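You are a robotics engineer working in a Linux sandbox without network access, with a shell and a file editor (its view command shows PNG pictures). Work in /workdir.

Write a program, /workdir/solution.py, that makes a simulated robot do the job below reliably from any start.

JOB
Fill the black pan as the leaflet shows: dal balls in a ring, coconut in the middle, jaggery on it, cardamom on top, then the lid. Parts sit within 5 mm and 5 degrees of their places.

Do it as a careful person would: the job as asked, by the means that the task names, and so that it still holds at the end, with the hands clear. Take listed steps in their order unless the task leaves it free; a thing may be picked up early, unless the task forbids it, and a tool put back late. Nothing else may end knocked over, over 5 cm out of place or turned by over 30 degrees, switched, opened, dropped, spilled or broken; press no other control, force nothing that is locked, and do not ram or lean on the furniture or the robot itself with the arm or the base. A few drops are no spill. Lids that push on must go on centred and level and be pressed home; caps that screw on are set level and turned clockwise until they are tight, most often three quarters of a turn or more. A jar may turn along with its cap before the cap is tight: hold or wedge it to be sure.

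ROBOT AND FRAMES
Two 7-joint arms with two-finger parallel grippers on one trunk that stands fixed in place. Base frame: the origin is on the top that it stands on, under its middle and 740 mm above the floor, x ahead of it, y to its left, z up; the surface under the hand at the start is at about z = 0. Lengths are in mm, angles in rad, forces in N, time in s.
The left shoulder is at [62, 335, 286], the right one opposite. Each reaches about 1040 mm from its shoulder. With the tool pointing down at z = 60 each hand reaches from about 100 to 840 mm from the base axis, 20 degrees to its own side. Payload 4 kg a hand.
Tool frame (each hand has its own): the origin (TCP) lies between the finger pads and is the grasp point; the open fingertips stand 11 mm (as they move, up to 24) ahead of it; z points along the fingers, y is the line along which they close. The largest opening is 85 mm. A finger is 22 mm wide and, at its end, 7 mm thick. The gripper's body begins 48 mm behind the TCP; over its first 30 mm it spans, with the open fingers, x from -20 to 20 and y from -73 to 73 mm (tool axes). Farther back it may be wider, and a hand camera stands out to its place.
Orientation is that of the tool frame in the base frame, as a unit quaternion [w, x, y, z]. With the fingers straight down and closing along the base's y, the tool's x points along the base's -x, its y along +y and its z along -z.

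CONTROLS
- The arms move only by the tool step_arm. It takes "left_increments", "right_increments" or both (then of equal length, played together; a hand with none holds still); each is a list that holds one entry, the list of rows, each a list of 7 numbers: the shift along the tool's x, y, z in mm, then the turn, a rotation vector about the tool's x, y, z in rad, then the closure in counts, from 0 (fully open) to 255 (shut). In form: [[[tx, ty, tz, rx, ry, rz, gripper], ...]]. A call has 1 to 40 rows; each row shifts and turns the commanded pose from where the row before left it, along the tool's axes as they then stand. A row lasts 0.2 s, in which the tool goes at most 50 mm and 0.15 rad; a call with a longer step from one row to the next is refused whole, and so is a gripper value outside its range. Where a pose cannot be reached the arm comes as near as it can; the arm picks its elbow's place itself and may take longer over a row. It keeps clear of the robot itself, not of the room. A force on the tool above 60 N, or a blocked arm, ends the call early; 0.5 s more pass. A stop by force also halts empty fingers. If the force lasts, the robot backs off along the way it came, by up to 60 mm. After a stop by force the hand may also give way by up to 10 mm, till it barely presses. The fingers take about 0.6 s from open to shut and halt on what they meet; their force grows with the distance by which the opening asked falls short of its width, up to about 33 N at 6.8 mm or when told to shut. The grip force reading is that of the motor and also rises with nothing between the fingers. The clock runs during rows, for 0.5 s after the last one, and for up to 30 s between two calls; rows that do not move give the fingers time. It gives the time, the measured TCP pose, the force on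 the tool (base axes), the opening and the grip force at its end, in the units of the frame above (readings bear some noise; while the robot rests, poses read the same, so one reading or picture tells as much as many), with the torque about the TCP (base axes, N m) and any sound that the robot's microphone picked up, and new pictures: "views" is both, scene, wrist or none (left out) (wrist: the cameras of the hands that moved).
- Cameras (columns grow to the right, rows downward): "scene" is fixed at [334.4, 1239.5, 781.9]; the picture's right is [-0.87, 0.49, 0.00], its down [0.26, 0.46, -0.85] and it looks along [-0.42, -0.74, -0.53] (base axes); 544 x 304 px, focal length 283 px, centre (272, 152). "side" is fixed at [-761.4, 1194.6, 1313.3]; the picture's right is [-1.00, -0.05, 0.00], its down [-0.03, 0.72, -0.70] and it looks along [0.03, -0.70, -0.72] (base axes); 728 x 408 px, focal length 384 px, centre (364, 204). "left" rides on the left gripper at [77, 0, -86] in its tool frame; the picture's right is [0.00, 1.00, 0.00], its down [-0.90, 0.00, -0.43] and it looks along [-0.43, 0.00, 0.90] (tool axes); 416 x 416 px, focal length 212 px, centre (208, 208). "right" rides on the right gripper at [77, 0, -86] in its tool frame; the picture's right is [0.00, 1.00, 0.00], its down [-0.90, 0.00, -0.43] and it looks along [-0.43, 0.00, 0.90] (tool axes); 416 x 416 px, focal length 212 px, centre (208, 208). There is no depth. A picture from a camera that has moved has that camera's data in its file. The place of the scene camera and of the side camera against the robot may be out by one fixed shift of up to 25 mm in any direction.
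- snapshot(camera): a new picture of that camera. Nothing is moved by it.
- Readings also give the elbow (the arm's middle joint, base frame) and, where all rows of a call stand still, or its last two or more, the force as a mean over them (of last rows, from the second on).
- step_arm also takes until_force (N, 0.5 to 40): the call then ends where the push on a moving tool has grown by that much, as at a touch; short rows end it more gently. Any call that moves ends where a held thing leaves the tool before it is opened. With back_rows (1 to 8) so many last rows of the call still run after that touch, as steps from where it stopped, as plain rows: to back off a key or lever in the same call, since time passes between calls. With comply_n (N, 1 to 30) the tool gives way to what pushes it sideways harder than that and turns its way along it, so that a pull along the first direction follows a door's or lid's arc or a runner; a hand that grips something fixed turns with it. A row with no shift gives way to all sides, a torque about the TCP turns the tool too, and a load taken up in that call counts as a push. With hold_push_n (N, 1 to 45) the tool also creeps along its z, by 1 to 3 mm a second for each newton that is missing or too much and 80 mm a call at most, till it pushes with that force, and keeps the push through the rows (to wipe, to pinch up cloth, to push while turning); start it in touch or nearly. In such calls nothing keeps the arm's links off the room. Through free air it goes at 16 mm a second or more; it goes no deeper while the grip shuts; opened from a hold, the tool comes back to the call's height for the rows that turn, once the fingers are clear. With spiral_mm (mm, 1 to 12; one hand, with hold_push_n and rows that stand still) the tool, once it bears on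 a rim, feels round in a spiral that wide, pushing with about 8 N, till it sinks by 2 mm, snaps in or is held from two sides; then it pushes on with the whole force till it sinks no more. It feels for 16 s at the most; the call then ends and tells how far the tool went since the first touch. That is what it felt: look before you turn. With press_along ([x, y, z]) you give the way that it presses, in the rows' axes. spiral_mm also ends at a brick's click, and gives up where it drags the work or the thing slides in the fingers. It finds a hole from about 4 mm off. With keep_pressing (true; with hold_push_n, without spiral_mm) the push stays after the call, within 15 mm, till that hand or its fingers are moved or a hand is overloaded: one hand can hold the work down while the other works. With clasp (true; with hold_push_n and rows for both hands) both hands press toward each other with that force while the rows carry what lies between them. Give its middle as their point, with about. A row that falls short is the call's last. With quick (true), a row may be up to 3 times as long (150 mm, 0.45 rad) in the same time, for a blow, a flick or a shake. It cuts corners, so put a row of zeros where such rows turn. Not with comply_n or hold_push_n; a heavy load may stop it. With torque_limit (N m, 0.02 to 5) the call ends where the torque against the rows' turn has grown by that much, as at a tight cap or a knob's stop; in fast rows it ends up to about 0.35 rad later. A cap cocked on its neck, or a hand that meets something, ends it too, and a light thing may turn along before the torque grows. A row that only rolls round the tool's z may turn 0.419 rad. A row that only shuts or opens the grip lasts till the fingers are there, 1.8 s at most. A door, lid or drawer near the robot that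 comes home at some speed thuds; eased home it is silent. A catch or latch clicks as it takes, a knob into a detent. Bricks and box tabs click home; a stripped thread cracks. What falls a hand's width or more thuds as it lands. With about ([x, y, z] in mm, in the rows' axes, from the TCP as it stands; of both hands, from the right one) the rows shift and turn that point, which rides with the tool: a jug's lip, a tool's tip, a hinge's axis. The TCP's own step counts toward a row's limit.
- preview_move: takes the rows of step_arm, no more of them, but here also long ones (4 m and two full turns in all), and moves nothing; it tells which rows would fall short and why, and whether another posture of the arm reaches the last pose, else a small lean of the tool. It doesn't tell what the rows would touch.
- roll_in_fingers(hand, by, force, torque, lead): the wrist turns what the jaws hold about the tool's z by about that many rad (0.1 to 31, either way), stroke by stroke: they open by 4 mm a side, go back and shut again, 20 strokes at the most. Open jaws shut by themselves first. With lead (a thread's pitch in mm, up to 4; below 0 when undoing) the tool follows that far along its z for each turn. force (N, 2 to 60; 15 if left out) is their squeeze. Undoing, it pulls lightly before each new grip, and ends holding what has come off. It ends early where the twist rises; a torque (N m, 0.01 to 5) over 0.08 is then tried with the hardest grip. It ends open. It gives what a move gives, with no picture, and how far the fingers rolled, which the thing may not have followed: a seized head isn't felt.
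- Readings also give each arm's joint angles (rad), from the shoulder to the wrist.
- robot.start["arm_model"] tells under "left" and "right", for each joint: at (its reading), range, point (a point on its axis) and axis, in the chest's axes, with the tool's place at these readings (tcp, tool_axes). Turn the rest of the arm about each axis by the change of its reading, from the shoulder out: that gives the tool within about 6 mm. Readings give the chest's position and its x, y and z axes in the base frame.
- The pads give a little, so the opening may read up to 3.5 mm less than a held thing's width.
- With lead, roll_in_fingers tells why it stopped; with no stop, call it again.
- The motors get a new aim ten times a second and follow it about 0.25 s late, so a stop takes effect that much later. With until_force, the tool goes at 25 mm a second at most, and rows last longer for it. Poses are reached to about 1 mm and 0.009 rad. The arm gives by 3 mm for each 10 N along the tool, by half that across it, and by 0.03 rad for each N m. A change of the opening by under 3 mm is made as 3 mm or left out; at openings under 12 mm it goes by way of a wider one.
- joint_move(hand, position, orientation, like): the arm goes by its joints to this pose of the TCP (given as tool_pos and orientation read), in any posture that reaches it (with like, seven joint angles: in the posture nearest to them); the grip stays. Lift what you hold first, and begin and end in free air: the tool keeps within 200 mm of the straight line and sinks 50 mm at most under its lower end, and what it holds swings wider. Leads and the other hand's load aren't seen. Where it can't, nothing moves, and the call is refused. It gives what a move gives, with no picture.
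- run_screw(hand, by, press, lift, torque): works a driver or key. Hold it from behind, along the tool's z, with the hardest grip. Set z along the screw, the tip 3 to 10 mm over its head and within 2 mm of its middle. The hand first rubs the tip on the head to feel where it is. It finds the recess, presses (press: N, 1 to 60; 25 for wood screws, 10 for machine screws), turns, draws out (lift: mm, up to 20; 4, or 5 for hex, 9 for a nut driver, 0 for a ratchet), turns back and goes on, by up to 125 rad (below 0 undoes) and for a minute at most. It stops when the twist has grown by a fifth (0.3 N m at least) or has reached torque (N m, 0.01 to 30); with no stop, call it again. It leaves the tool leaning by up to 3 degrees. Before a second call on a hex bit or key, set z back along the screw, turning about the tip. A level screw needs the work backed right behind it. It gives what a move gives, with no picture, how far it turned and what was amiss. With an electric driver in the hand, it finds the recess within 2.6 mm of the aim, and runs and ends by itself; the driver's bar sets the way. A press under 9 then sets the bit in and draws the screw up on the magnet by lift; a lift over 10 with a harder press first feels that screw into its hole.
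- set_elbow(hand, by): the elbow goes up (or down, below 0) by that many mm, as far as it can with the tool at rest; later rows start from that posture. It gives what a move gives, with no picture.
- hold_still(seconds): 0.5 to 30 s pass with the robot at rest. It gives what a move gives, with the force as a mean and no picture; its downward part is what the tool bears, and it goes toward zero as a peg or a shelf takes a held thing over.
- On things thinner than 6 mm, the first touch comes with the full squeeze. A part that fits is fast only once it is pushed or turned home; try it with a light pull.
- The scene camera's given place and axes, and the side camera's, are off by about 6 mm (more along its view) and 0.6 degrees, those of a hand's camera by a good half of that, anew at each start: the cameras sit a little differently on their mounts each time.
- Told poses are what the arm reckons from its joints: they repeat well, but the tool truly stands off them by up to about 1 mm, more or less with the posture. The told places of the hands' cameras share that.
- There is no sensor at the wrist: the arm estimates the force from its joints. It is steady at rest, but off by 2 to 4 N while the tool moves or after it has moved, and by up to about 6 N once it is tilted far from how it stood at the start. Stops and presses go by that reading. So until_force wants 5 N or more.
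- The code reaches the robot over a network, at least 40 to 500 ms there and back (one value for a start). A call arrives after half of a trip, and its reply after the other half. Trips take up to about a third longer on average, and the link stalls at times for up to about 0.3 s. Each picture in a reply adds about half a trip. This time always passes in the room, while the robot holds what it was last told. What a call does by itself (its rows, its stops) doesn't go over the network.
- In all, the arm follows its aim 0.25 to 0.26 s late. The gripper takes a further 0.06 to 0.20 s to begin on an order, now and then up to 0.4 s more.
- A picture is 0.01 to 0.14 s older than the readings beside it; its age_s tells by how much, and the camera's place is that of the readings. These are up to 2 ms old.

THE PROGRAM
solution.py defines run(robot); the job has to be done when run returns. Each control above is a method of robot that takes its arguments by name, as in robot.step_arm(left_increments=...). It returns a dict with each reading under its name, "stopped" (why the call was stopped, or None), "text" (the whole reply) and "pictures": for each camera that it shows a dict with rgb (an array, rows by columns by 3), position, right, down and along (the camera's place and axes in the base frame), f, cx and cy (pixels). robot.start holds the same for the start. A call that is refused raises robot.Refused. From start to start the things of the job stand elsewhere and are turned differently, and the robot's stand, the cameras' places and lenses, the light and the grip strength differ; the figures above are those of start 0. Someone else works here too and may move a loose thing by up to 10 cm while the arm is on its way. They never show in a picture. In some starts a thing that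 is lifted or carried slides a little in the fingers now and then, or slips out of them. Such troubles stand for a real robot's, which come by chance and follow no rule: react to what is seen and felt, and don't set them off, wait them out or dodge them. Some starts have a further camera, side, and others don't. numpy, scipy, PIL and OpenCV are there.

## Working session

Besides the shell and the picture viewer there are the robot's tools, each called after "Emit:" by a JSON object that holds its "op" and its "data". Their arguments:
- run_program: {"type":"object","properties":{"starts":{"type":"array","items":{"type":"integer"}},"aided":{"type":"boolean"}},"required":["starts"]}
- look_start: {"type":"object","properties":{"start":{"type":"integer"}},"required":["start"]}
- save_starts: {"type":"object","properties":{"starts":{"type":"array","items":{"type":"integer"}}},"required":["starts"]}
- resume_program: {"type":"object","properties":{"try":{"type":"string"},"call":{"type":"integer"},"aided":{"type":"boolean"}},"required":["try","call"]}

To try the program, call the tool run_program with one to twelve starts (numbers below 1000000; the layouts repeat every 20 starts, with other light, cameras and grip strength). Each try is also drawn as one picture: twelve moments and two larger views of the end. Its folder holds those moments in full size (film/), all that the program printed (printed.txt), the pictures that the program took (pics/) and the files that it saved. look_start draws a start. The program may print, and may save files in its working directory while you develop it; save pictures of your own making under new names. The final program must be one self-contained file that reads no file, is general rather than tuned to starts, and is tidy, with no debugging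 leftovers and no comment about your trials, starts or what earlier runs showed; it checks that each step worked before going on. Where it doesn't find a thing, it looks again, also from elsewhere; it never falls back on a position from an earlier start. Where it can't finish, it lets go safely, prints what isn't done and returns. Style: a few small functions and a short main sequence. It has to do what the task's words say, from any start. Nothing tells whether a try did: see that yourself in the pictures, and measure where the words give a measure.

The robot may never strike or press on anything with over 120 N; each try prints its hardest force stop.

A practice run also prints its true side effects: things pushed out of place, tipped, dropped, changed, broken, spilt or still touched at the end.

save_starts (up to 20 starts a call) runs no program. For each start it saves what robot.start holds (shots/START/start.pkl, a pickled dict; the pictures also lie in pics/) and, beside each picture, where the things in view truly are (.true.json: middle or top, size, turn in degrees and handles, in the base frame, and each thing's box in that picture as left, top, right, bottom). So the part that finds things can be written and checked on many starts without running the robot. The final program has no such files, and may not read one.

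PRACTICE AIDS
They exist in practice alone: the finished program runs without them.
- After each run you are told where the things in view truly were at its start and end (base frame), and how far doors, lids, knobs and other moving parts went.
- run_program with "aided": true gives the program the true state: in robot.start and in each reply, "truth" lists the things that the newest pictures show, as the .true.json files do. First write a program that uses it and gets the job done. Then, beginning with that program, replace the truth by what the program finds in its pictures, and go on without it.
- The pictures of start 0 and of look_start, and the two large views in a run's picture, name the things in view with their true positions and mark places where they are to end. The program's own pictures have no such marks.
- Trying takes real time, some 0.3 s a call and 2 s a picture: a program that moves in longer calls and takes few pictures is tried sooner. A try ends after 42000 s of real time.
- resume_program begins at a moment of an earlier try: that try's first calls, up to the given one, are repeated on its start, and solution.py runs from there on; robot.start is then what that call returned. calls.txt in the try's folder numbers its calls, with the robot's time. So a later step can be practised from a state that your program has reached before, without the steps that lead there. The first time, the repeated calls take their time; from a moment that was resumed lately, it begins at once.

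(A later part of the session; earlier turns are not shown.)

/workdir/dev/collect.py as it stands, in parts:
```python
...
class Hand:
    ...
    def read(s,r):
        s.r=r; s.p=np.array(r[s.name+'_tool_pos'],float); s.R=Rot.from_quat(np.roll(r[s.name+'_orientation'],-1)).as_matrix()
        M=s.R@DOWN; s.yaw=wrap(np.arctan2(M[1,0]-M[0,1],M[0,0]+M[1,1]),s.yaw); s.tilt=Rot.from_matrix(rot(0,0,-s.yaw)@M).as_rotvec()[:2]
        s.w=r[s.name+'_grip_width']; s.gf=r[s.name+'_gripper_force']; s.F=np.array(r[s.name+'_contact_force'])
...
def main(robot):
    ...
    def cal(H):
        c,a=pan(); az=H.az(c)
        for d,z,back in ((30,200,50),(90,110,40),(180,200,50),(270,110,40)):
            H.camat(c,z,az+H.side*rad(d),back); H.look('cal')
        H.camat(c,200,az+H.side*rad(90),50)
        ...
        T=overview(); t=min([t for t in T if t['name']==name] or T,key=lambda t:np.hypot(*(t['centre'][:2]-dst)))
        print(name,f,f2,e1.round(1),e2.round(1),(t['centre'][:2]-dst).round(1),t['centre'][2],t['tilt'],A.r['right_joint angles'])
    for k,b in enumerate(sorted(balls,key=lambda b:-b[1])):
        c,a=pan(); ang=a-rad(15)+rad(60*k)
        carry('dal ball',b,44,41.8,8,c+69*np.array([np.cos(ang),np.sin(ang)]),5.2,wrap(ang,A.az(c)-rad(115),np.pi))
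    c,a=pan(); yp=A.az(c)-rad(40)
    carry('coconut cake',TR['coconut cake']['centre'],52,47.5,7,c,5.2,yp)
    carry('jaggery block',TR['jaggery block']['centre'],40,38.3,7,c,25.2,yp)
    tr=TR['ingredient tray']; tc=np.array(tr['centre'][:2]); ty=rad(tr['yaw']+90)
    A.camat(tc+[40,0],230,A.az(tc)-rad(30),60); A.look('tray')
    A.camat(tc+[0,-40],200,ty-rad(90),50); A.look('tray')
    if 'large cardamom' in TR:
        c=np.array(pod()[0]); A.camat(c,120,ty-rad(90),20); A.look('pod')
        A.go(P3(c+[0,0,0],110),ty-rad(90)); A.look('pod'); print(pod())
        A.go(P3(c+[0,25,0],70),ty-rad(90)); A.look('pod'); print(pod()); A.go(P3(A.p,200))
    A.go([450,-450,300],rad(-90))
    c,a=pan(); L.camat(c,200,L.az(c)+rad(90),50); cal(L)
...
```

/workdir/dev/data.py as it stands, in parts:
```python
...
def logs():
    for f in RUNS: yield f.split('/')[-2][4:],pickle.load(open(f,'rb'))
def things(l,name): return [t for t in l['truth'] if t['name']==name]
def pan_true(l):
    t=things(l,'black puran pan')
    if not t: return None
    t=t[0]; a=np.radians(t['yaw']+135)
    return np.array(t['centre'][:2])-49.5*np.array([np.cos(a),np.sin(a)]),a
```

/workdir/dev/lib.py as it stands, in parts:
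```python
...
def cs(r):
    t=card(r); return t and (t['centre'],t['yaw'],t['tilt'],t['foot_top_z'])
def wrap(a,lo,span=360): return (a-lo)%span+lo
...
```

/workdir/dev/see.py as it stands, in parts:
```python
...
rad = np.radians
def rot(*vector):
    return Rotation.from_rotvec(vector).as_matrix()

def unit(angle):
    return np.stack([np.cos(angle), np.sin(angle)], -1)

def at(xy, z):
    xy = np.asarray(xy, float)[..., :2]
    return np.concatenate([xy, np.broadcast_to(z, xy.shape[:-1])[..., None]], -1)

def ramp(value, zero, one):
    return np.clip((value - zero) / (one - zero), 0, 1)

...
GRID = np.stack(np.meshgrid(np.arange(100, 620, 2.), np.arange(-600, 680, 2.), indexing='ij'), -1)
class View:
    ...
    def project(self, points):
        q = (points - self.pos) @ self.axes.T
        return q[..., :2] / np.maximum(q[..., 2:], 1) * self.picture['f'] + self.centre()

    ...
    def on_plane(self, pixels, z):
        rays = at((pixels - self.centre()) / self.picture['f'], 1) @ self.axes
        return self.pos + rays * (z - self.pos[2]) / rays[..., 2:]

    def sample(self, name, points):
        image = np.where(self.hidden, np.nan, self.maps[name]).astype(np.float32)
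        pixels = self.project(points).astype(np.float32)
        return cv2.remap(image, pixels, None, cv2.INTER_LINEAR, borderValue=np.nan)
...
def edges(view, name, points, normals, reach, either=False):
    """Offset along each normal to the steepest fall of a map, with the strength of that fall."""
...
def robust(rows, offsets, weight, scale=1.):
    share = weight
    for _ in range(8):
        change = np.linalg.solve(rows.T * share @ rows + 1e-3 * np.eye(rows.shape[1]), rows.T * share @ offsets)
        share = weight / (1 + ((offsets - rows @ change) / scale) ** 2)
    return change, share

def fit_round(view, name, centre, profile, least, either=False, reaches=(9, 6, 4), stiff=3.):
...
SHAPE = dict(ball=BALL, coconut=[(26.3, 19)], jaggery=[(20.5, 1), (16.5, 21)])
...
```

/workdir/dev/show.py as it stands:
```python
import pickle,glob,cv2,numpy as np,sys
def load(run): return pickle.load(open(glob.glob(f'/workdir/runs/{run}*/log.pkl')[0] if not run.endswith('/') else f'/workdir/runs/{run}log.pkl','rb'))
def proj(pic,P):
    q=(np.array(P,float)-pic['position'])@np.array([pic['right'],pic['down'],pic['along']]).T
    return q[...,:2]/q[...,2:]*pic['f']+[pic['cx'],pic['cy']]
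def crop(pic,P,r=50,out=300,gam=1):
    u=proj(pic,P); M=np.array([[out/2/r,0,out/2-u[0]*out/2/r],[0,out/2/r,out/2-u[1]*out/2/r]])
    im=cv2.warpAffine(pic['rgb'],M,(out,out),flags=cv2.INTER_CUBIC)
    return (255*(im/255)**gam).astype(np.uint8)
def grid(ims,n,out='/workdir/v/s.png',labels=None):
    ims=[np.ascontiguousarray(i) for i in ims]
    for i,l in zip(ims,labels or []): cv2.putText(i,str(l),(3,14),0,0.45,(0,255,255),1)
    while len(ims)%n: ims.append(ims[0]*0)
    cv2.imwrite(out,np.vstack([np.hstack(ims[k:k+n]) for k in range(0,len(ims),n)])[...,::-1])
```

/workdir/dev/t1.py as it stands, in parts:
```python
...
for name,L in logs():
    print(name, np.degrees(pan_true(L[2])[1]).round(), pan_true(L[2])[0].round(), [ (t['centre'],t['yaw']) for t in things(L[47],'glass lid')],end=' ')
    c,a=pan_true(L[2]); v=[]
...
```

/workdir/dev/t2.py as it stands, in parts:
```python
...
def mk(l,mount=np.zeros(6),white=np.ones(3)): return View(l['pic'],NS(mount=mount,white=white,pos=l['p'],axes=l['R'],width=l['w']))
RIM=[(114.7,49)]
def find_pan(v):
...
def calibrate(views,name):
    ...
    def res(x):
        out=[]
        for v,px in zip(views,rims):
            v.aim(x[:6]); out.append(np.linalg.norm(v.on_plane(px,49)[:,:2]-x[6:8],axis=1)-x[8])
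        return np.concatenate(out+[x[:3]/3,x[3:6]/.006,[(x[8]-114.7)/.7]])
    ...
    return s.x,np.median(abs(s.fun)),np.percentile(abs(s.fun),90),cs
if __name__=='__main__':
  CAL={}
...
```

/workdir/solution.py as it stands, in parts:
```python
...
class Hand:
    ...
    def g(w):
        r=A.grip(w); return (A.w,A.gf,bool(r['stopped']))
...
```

```bash
cd /workdir; cat > dev/t5.py <<'E'
import sys; sys.path.insert(0,'dev')
from t2 import *
CAL=pickle.load(open('dev/cal.pkl','rb'))
NM=dict(ball='dal ball',coconut='coconut cake',jaggery='jaggery block')
res={}
for name,L in logs():
    if name=='start6': continue
    for i,l in enumerate(L):
        if l['hand']!='right' or 'held' in l['tag']: continue
        v=mk(l,*CAL[name,'right'])
        for kind,nm in NM.items():
            for t in things(l,nm):
                u=v.project(np.array(t['centre']))
                if not(35<u[0]<381 and 35<u[1]<205) or t['tilt']>2: continue
                fl=25 if t['centre'][2]>30 else 4.5; inpan=np.hypot(*(t['centre'][:2]-pan_true(l)[0]))<110 if pan_true(l) else False
                c=at(t['centre'],fl)
                if kind=='coconut': c,q,dr,_=fit_round(v,'light',c,SHAPE[kind],.03,not inpan,(4,3,2.5))
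                else: c,q,dr,_=fit_round(v,kind,c,SHAPE[kind],.1,False,(7,5,4))
                if q<.4: continue
                d=(c-v.pos)[:2]/(v.pos[2]-fl-15); e=c[:2]-t['centre'][:2]
                res.setdefault((kind,inpan),[]).append([*e,*d,*(v.axes[0][:2]),v.pos[2],dr,q,int(name[5:])])
for k,r in sorted(res.items()):
    r=np.array(r); n=len(r); A=np.zeros((2*n,5)); A[:n,0]=r[:,2]; A[n:,0]=r[:,3]; A[:n,1]=1; A[n:,2]=1; A[:n,3]=r[:,4]; A[n:,3]=r[:,5]; A[:n,4]=r[:,5]; A[n:,4]=-r[:,4]
    b=np.r_[r[:,0],r[:,1]]; x=np.linalg.lstsq(A,b,rcond=None)[0]
    print(k,n,'dz,x,y,right,down',x,'rms',b.std().round(2),(b-A@x).std().round(2),'dr',np.polyfit(r[:,6],r[:,7],1),np.median(r[:,7]).round(2),'q',np.percentile(r[:,8],[5,50]))
E
time python3 dev/t5.py
```

```text
('ball', np.False_) 270 dz,x,y,right,down [-3.12  0.25  0.45 -0.47  1.09] rms 1.35 0.97 dr [-0.01  2.56] 0.75 q [0.68 0.8 ]
('ball', np.True_) 370 dz,x,y,right,down [-2.72  0.38  1.17 -1.32  1.26] rms 1.17 0.81 dr [ 0.01 -1.75] 1.16 q [0.7  0.81]
('coconut', np.False_) 33 dz,x,y,right,down [-2.33 -0.61  0.79  0.02  1.14] rms 1.55 1.14 dr [0.   0.29] 0.24 q [0.7  0.88]
('coconut', np.True_) 22 dz,x,y,right,down [-4.89 -0.07  2.85 -2.87  1.9 ] rms 0.76 0.66 dr [ 0.04 -8.87] 0.96 q [0.94 0.95]
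('jaggery', np.False_) 94 dz,x,y,right,down [-0.36 -0.06 -0.01  0.15  1.1 ] rms 1.07 0.91 dr [-0.01  1.52] -0.32 q [0.75 0.9 ]
('jaggery', np.True_) 9 dz,x,y,right,down [-49.12   3.56   1.    -1.78   8.59] rms 1.33 0.81 dr [-0.04 10.71] -0.5 q [0.77 0.87]
real	0m4.015s
user	0m3.972s
sys	0m0.180s
```

```bash
cd /workdir; python3 - <<'E'
s=open('dev/t2.py').read()
s=s.replace("RIM=[(114.7,49)]","import os; RZ=float(os.environ.get('RZ',49)); RIM=[(114.7,RZ)]").replace("v.on_plane(px,49)","v.on_plane(px,RZ)")
s+="  M=np.array([v[0] for k,v in CAL.items() if k!=('start6','right')]); print('mean',M.mean(0)*[1,1,1,57,57,57],M.std(0)*[1,1,1,57,57,57])\n"
open('dev/t2.py','w').write(s)
E
for z in 46 48 51 49; do echo RZ $z; RZ=$z python3 dev/t2.py | tail -1; python3 dev/t5.py | grep -v "coconut', np.True\|jaggery', np.True"; done
```

```text
RZ 46
mean [ 0.89 -0.64  3.99 -0.13 -0.03  0.01] [1.93 2.2  4.24 0.17 0.24 0.04]
('ball', np.False_) 253 dz,x,y,right,down [-6.28  0.34  0.46 -0.51  1.  ] rms 2.13 0.97 dr [-0.01  1.83] 0.37 q [0.68 0.81]
('ball', np.True_) 359 dz,x,y,right,down [-5.79  0.48  0.97 -1.15  1.16] rms 1.42 0.81 dr [ 0.03 -6.11] 0.86 q [0.71 0.81]
('coconut', np.False_) 32 dz,x,y,right,down [-5.42 -0.71  0.58  0.24  1.24] rms 2.48 1.16 dr [ 0.   -0.63] -0.19 q [0.76 0.88]
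('jaggery', np.False_) 89 dz,x,y,right,down [-3.31 -0.07  0.05  0.04  1.1 ] rms 1.28 0.92 dr [-0.01  0.84] -0.78 q [0.76 0.9 ]
RZ 48
mean [ 0.91  0.22  2.17 -0.13 -0.03  0.01] [1.93 2.17 4.23 0.18 0.24 0.04]
('ball', np.False_) 267 dz,x,y,right,down [-4.15  0.25  0.47 -0.49  1.09] rms 1.57 0.97 dr [-0.01  2.32] 0.62 q [0.68 0.81]
('ball', np.True_) 367 dz,x,y,right,down [-3.8   0.41  1.18 -1.34  1.24] rms 1.23 0.81 dr [ 0.02 -5.17] 1.06 q [0.71 0.81]
('coconut', np.False_) 33 dz,x,y,right,down [-3.32 -0.64  0.73  0.1   1.19] rms 1.83 1.16 dr [ 0.   -0.06] 0.1 q [0.75 0.88]
('jaggery', np.False_) 93 dz,x,y,right,down [-1.37 -0.07  0.01  0.1   1.1 ] rms 1.07 0.91 dr [-0.01  1.29] -0.47 q [0.75 0.9 ]
RZ 51
mean [ 0.94  1.45 -0.53 -0.12 -0.02  0.01] [1.95 2.19 4.23 0.17 0.24 0.04]
('ball', np.False_) 281 dz,x,y,right,down [-1.1   0.21  0.44 -0.45  1.13] rms 1.14 0.97 dr [-0.01  3.09] 1.04 q [0.67 0.8 ]
('ball', np.True_) 373 dz,x,y,right,down [-0.64  0.29  1.17 -1.3   1.32] rms 1.17 0.82 dr [0.   1.12] 1.33 q [0.7  0.81]
('coconut', np.False_) 36 dz,x,y,right,down [-0.35 -0.62  0.74  0.07  1.17] rms 1.16 1.11 dr [-0.   0.8] 0.54 q [0.72 0.88]
('jaggery', np.False_) 96 dz,x,y,right,down [ 1.57 -0.03 -0.03  0.18  1.06] rms 1.29 0.9 dr [-0.01  1.84] -0.07 q [0.74 0.89]
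RZ 49
mean [ 0.92  0.6   1.27 -0.12 -0.02  0.01] [1.93 2.19 4.23 0.17 0.24 0.04]
('ball', np.False_) 270 dz,x,y,right,down [-3.12  0.25  0.45 -0.47  1.09] rms 1.35 0.97 dr [-0.01  2.56] 0.75 q [0.68 0.8 ]
('ball', np.True_) 370 dz,x,y,right,down [-2.72  0.38  1.17 -1.32  1.26] rms 1.17 0.81 dr [ 0.01 -1.75] 1.16 q [0.7  0.81]
('coconut', np.False_) 33 dz,x,y,right,down [-2.33 -0.61  0.79  0.02  1.14] rms 1.55 1.14 dr [0.   0.29] 0.24 q [0.7  0.88]
('jaggery', np.False_) 94 dz,x,y,right,down [-0.36 -0.06 -0.01  0.15  1.1 ] rms 1.07 0.91 dr [-0.01  1.52] -0.32 q [0.75 0.9 ]
```

```bash
cd /workdir; RZ=49.5 python3 dev/t2.py | tail -1; cat > dev/t6.py <<'E'
import sys; sys.path.insert(0,'dev')
from t2 import *
CAL=pickle.load(open('dev/cal.pkl','rb'))
def handle(v,c,z):
    ang=np.radians(np.arange(0,360,.5)); r=np.arange(160,250,8.)[:,None]
    def m(off): 
        P=at(c[:2]+unit(ang)*r[...,None]+unit(ang+np.pi/2)*off,z+0*r+0*ang); return v.sample('dark',P)
    s=np.minimum(m(-7),m(7))-np.maximum(m(-15),m(15))
    s=np.nansum(s,0)/len(r); k=s.argmax()
    a=ang[k]; n=unit(a+np.pi/2); offs=[]
    for side in(-1,1):
        o,st=edges(v,'dark',at(c[:2]+unit(a)*r+n*side*11,z),np.tile(n*side,(len(r),1)),5); offs.append((o*side,st,o))
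    ok=(offs[0][1]>.1)&(offs[1][1]>.1)
    if ok.sum()<3: return np.nan,s[k],np.nan
    return np.degrees(a+np.median(((offs[0][0]+offs[1][0])/2/r[:,0])[ok])),s[k],22+np.median((offs[0][2]+offs[1][2])[ok])
for z in(40,50,60):
  E=[]
  for name,L in logs():
    if name=='start6': continue
    for l in L:
        if l['tag'] not in('cal','pan') or l is L[-1]: continue
        v=mk(l,*CAL[name,l['hand']]); c=fit_round(v,'dark',at(pan_true(l)[0],0),[(114.7,49.5)],.1)[0]
        a,s,w=handle(v,c,z); n=unit(np.radians(a+90))
        E.append([a-np.degrees(pan_true(l)[1]),s,w,(v.pos[:2]-c[:2])@n/(v.pos[2]-z),l['tag']=='pan',v.pos[2]])
  E=np.array(E); g=abs(E[:,0])<5; print(z,g.mean(),'err',E[g,0].mean().round(2),E[g,0].std().round(2),'slope',np.polyfit(E[g,3],E[g,0],1),'w',np.median(E[g,2]),'score good',np.percentile(E[g,1],[0,5,50]),'bad',np.percentile(E[~g,1],[50,90,100]),'pan',np.percentile(E[E[:,4]>0,1],[0,5,50]),np.nanpercentile(E[E[:,4]>0,0],[0,5,50,95,100]))
# lid
for nm in('grey','tint'):
 for z in(4,10):
  E=[]
  for name,L in logs():
    for l in L[-5:]:
        v=mk(l,*CAL[name,'left']); v.maps['tint']=-v.maps['tint']; t=things(l,'glass lid')[0]
        if t['tilt']>1: continue
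        c,q,dr,_=fit_round(v,nm,at(t['centre'],t['foot_top_z'][0]),[(121,z)],.05)
        d=(c-v.pos)[:2]/(v.pos[2]-c[2]); E.append([*(c[:2]-t['centre'][:2]),q,dr,v.pos[2]-c[2],(c[:2]-t['centre'][:2])@d/np.hypot(*d),np.hypot(*d),L.index(l) if 0 else [x is l for x in L].index(True)])
  E=np.array(E); print(nm,z)
  for k in np.unique(E[:,7]): print('  ',k,E[E[:,7]==k].mean(0),E[E[:,7]==k].std(0)[:4])
E
time python3 dev/t6.py
```

```text
mean [ 0.92  0.83  0.81 -0.12 -0.02  0.01] [1.92 2.18 4.21 0.17 0.24 0.04]
40 0.5572916666666666 err 0.0 0.45 slope [-1.34  0.16] w 24.428341473501128 score good [0.25 0.32 1.17] bad [0.02 0.09 1.17] pan [0.01 0.03 1.17] [ -0.72  -0.67  -0.06   0.68 214.56]
50 0.5364583333333334 err 0.36 0.46 slope [1.66 0.15] w 23.339593584049354 score good [0.1  0.27 1.15] bad [0.03 0.1  0.93] pan [0.03 0.04 1.14] [-0.23 -0.18  0.45 27.12 27.16]
60 0.4895833333333333 err 0.74 0.73 slope [4.43 0.13] w 22.325973364130885 score good [0.22 0.31 1.03] bad [0.03 0.14 0.61] pan [0.03 0.05 0.99] [0.28 0.32 0.92 1.75 1.85]
grey 4
   46.0 [  0.     0.     0.     0.   286.56   0.     0.18  46.  ] [0. 0. 0. 0.]
   47.0 [  1.24   0.42   0.01  -0.   277.76   2.31   0.19  47.  ] [11.65  4.52  0.02  0.  ]
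   48.0 [  0.82  -0.19   0.02  -0.01 191.77   1.52   0.4   48.  ] [2.83 4.94 0.04 0.02]
   49.0 [  8.47  -5.14   0.09  -0.02 154.28   5.27   0.51  49.  ] [5.42 3.84 0.06 0.08]
   50.0 [ 11.75  -3.55   0.08   0.22 159.95   9.33   0.52  50.  ] [11.98  3.35  0.06  0.68]
   51.0 [  2.8   -1.39   0.01  -0.01 232.37   2.59   0.22  51.  ] [5.99 3.01 0.02 0.03]
grey 10
   46.0 [  0.     0.     0.     0.   286.56   0.     0.18  46.  ] [0. 0. 0. 0.]
   47.0 [ -3.55   2.14   0.01   0.   277.76   3.46   0.19  47.  ] [18.01  6.07  0.02  0.  ]
   48.0 [  0.74  -0.33   0.01  -0.   191.77   0.61   0.4   48.  ] [2.6  1.71 0.02 0.01]
   49.0 [  1.72  -1.9    0.01  -0.01 154.28   0.88   0.49  49.  ] [3.84 4.23 0.03 0.04]
   50.0 [  0.85  -1.11   0.02  -0.01 159.95   0.59   0.47  50.  ] [3.64 3.48 0.04 0.03]
   51.0 [  1.56  -0.84   0.01   0.   232.37   1.37   0.21  51.  ] [3.45 2.19 0.02 0.  ]
tint 4
   46.0 [  0.34   0.14   0.79   2.11 286.56   0.37   0.18  46.  ] [0. 0. 0. 0.]
   47.0 [  0.72   1.21   0.78   2.4  277.76   1.34   0.19  47.  ] [0.83 0.41 0.06 0.42]
   48.0 [  1.86   2.04   0.6    3.3  191.77   2.72   0.41  48.  ] [1.04 0.34 0.02 0.8 ]
   49.0 [  3.06   2.55   0.49   4.82 154.28   4.06   0.51  49.  ] [1.33 0.9  0.06 0.53]
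   50.0 [  2.85   2.71   0.57   4.54 159.95   4.     0.49  50.  ] [1.22 1.19 0.09 0.81]
   51.0 [  1.25   0.84   0.75   2.58 232.37   1.45   0.21  51.  ] [0.92 0.6  0.05 0.2 ]
tint 10
   46.0 [ -0.72  -0.21   0.8   -0.45 286.56  -0.75   0.18  46.  ] [0. 0. 0. 0.]
   47.0 [ -0.21   0.57   0.78  -0.27 277.76   0.19   0.19  47.  ] [0.68 0.46 0.06 0.36]
   48.0 [ -0.06   0.69   0.6   -0.58 191.77   0.33   0.4   48.  ] [0.7  0.5  0.02 0.51]
   49.0 [  0.67   0.77   0.49  -0.12 154.28   1.01   0.49  49.  ] [1.08 0.82 0.06 0.47]
   50.0 [  0.59   0.95   0.57  -0.29 159.95   1.07   0.47  50.  ] [0.89 0.89 0.1  0.5 ]
   51.0 [  0.06   0.44   0.75  -0.6  232.37   0.19   0.21  51.  ] [0.88 0.63 0.05 0.17]
real	0m9.303s
user	0m8.812s
sys	0m0.419s
```

```bash
cd /workdir; cat > dev/t7.py <<'E'
import sys; sys.path.insert(0,'dev')
from t2 import *
CAL=pickle.load(open('dev/cal.pkl','rb'))
def handle(v,c,z,nm):
    ang=np.radians(np.arange(0,360,1.)); r=np.arange(155,250,6.)[:,None]
    def m(off): 
        P=at(c[:2]+unit(ang)*r[...,None]+unit(ang+np.pi/2)*off,z+0*r+0*ang); return v.sample(nm,P)
    s=np.minimum(m(-5),m(5))-np.maximum(m(-19),m(19))
    s=np.nansum(s,0)/len(r); k=s.argmax()
    a=ang[k]; n=unit(a+np.pi/2); offs=[]
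    for side in(-1,1):
        o,st=edges(v,nm,at(c[:2]+unit(a)*r+n*side*12,z),np.tile(n*side,(len(r),1)),7); offs.append((o*side,st,o))
    ok=(offs[0][1]>.1)&(offs[1][1]>.1)
    if ok.sum()<3: return np.nan,s[k],np.nan
    return np.degrees(a+np.median(((offs[0][0]+offs[1][0])/2/r[:,0])[ok])),s[k],24+np.median((offs[0][2]+offs[1][2])[ok])
ims=[]
for nm in('dark','mix'):
  E=[];z=42
  for name,L in logs():
    if name=='start6': continue
    for i,l in enumerate(L):
        if l['tag'] not in('cal','pan') or l['hand']=='left': continue
        v=mk(l,*CAL[name,l['hand']]); c=fit_round(v,'dark',at(pan_true(l)[0],0),[(114.7,49.5)],.1)[0]; v.maps['mix']=v.maps['dark']-v.maps['tint']
        a,s,w=handle(v,c,z,nm); n=unit(np.radians(a+90))
        E.append([a-np.degrees(pan_true(l)[1]),s,w,(v.pos[:2]-c[:2])@n/(v.pos[2]-z),l['tag']=='pan',v.pos[2]])
        if nm=='mix' and i==9: ims.append(l['pic']['rgb'].copy()); cv2.putText(ims[-1],f'{name} {E[-1][0]:.1f} {s:.2f}',(5,400),0,.6,(0,255,0))
  E=np.array(E); g=abs(E[:,0])<5; print(z,g.mean(),'err',E[g,0].mean().round(2),E[g,0].std().round(2),'slope',np.polyfit(E[g,3],E[g,0],1),'w',np.median(E[g,2]),'score good',np.percentile(E[g,1],[0,5,50]),'bad',np.percentile(E[~g,1],[50,90,100]),'pan',np.percentile(E[E[:,4]>0,1],[0,5,50]),np.nanpercentile(E[E[:,4]>0,0],[0,5,50,95,100]))
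grid(ims,4)
E
time python3 dev/t7.py
```

```text
42 0.625 err 0.03 0.39 slope [ 0.91 -0.11] w 24.161769692836472 score good [0.25 0.36 1.4 ] bad [0.04 0.1  0.22] pan [0.02 0.03 1.34] [ -0.63  -0.57   0.07  26.76 310.42]
42 0.625 err 0.04 0.39 slope [ 0.84 -0.09] w 23.573754306385265 score good [0.37 0.56 1.96] bad [0.05 0.15 0.25] pan [0.04 0.05 1.94] [-34.14  -0.57   0.07 228.36 252.35]
real	0m3.743s
user	0m3.619s
sys	0m0.179s
```

View /workdir/v/s.png

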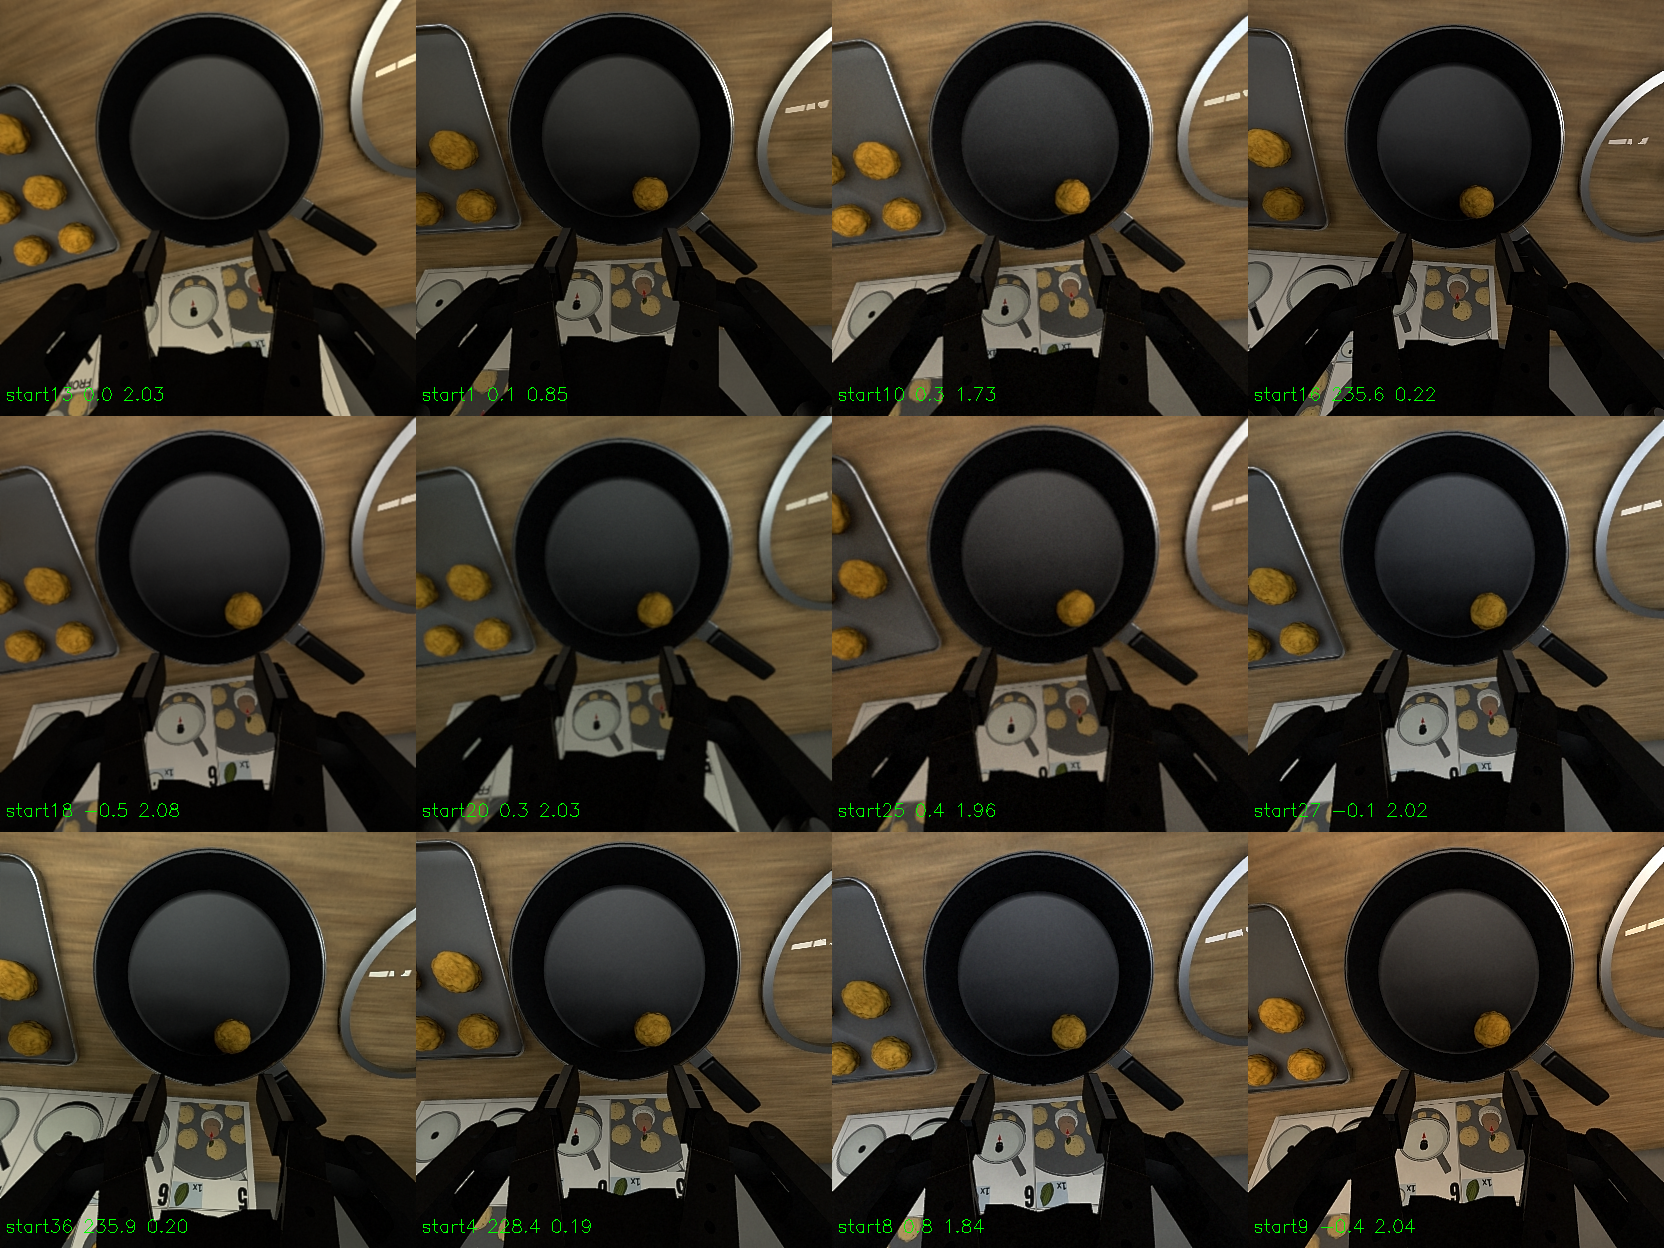

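```bash
cd /workdir; cat > dev/t8.py <<'E'
import sys; sys.path.insert(0,'dev')
from t2 import *
CAL=pickle.load(open('dev/cal.pkl','rb'))
HALF=np.array([120,150.])
def turn2(a): return rot(0,0,a)[:2,:2]
def find_tray(v):
    plan=v.sample('grey',at(GRID,14)); best=(0,)
    span=np.stack(np.meshgrid(*[np.arange(-200,201,2.)]*2,indexing='ij'),-1)
    for yaw in rad([-12,-6,0,6,12]):
        out=(abs(span@turn2(yaw))-HALF).max(-1)
        k=(1.*((out>-22)&(out<-4))-1.*((out>4)&(out<20))).astype(np.float32); k/=k.clip(0).sum()
        s=cv2.filter2D(np.nan_to_num(plan-.5).astype(np.float32),-1,k,borderType=cv2.BORDER_CONSTANT)
        if s.max()>best[0]: best=(s.max(),GRID[np.unravel_index(s.argmax(),s.shape)],yaw)
    sc,c,yaw=best
    sides=unit(np.arange(4)*np.pi/2); n=np.repeat(sides,15,0); q=(n+np.tile(np.linspace(-.8,.8,15),4)[:,None]*n[:,::-1])*HALF
    for reach in(14,7,5):
        N,Q=n@turn2(yaw).T,q@turn2(yaw).T
        o,st=edges(v,'grey',at(c+Q,ZT),N,reach)
        ch,sh=robust(np.c_[N,(Q[:,0]*N[:,1]-Q[:,1]*N[:,0])/100,np.ones(60)],o,1.*(st>.08),1.5)
        c=c+ch[:2]; yaw+=ch[2]/100
    return c,yaw,sc,sh.mean(),ch[3]
if __name__=='__main__':
 for ZT in(10,14,17):
  E=[]
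  for name,L in logs():
    if name=='start6': continue
    for i in(0,38,39):
        l=L[i]; v=mk(l,*CAL[name,l['hand']]); t=things(l,'ingredient tray')[0]
        c,yaw,sc,q,dr=find_tray(v); E.append([*(c-t['centre'][:2]),np.degrees(yaw)-t['yaw']-90,sc,q,dr])
  E=np.array(E).reshape(-1,3,6); print(ZT); print(np.c_[E.mean(0),E.std(0),E.min(0)[:,3:5]])
E
time python3 dev/t8.py
cat > dev/t9.py <<'E'
import sys; sys.path.insert(0,'dev')
from t2 import *
CAL=pickle.load(open('dev/cal.pkl','rb'))
ims=[];lab=[]
for name,L in logs():
    for i in(0,39,40,42):
        if i>=len(L) or L[i]['hand']!='right': continue
        l=L[i]; v=mk(l,*(CAL[name,l['hand']] if name!='start6' else (np.zeros(6),CAL[name,'right'][1]))); t=things(l,'large cardamom') or things(L[40],'large cardamom')
        if not t: continue
        P=at(np.array(t[0]['centre'][:2])+np.stack(np.meshgrid(*[np.linspace(-25,25,200)]*2,indexing='ij'),-1),t[0]['centre'][2])
        im=cv2.remap(l['pic']['rgb'],v.project(P).astype(np.float32),None,cv2.INTER_CUBIC)
        m=np.nan_to_num(v.sample('pod',P)); m=(ramp(m,-.2,.4)*255).astype(np.uint8)
        ims+=[(255*(im/255)**.6).astype(np.uint8),np.dstack([m]*3)]; lab+=[f'{name} {i}','']
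grid([cv2.resize(i,(130,130)) for i in ims],16,labels=lab)
E
python3 dev/t9.py
```

```text
10
[[ 0.81 -0.54 -0.2   0.84  0.74  0.93  0.87  0.89  0.27  0.12  0.09  0.31  0.63  0.61]
 [ 0.78 -0.29 -0.3   0.88  0.75  0.47  0.69  0.75  0.22  0.04  0.05  0.25  0.82  0.67]
 [-0.28 -1.16 -0.01  0.67  0.58  0.38  0.73  0.85  0.25  0.01  0.05  0.31  0.65  0.5 ]]
14
[[ 1.07 -0.32 -0.23  0.84  0.74 -0.67  1.06  1.18  0.27  0.12  0.09  0.32  0.63  0.61]
 [ 0.62 -0.12 -0.33  0.88  0.76 -1.35  0.65  0.71  0.23  0.04  0.05  0.26  0.82  0.67]
 [-0.27 -0.58  0.01  0.67  0.57 -1.39  0.69  0.86  0.24  0.01  0.05  0.3   0.65  0.49]]
17
[[ 1.27 -0.16 -0.27  0.84  0.74 -1.88  1.26  1.56  0.28  0.12  0.09  0.33  0.63  0.6 ]
 [ 0.51  0.   -0.36  0.88  0.76 -2.72  0.65  0.71  0.25  0.04  0.04  0.27  0.82  0.68]
 [-0.25 -0.14 -0.    0.67  0.56 -2.7   0.66  0.87  0.25  0.01  0.04  0.3   0.65  0.5 ]]
real	0m9.068s
user	0m8.861s
sys	0m0.233s
```

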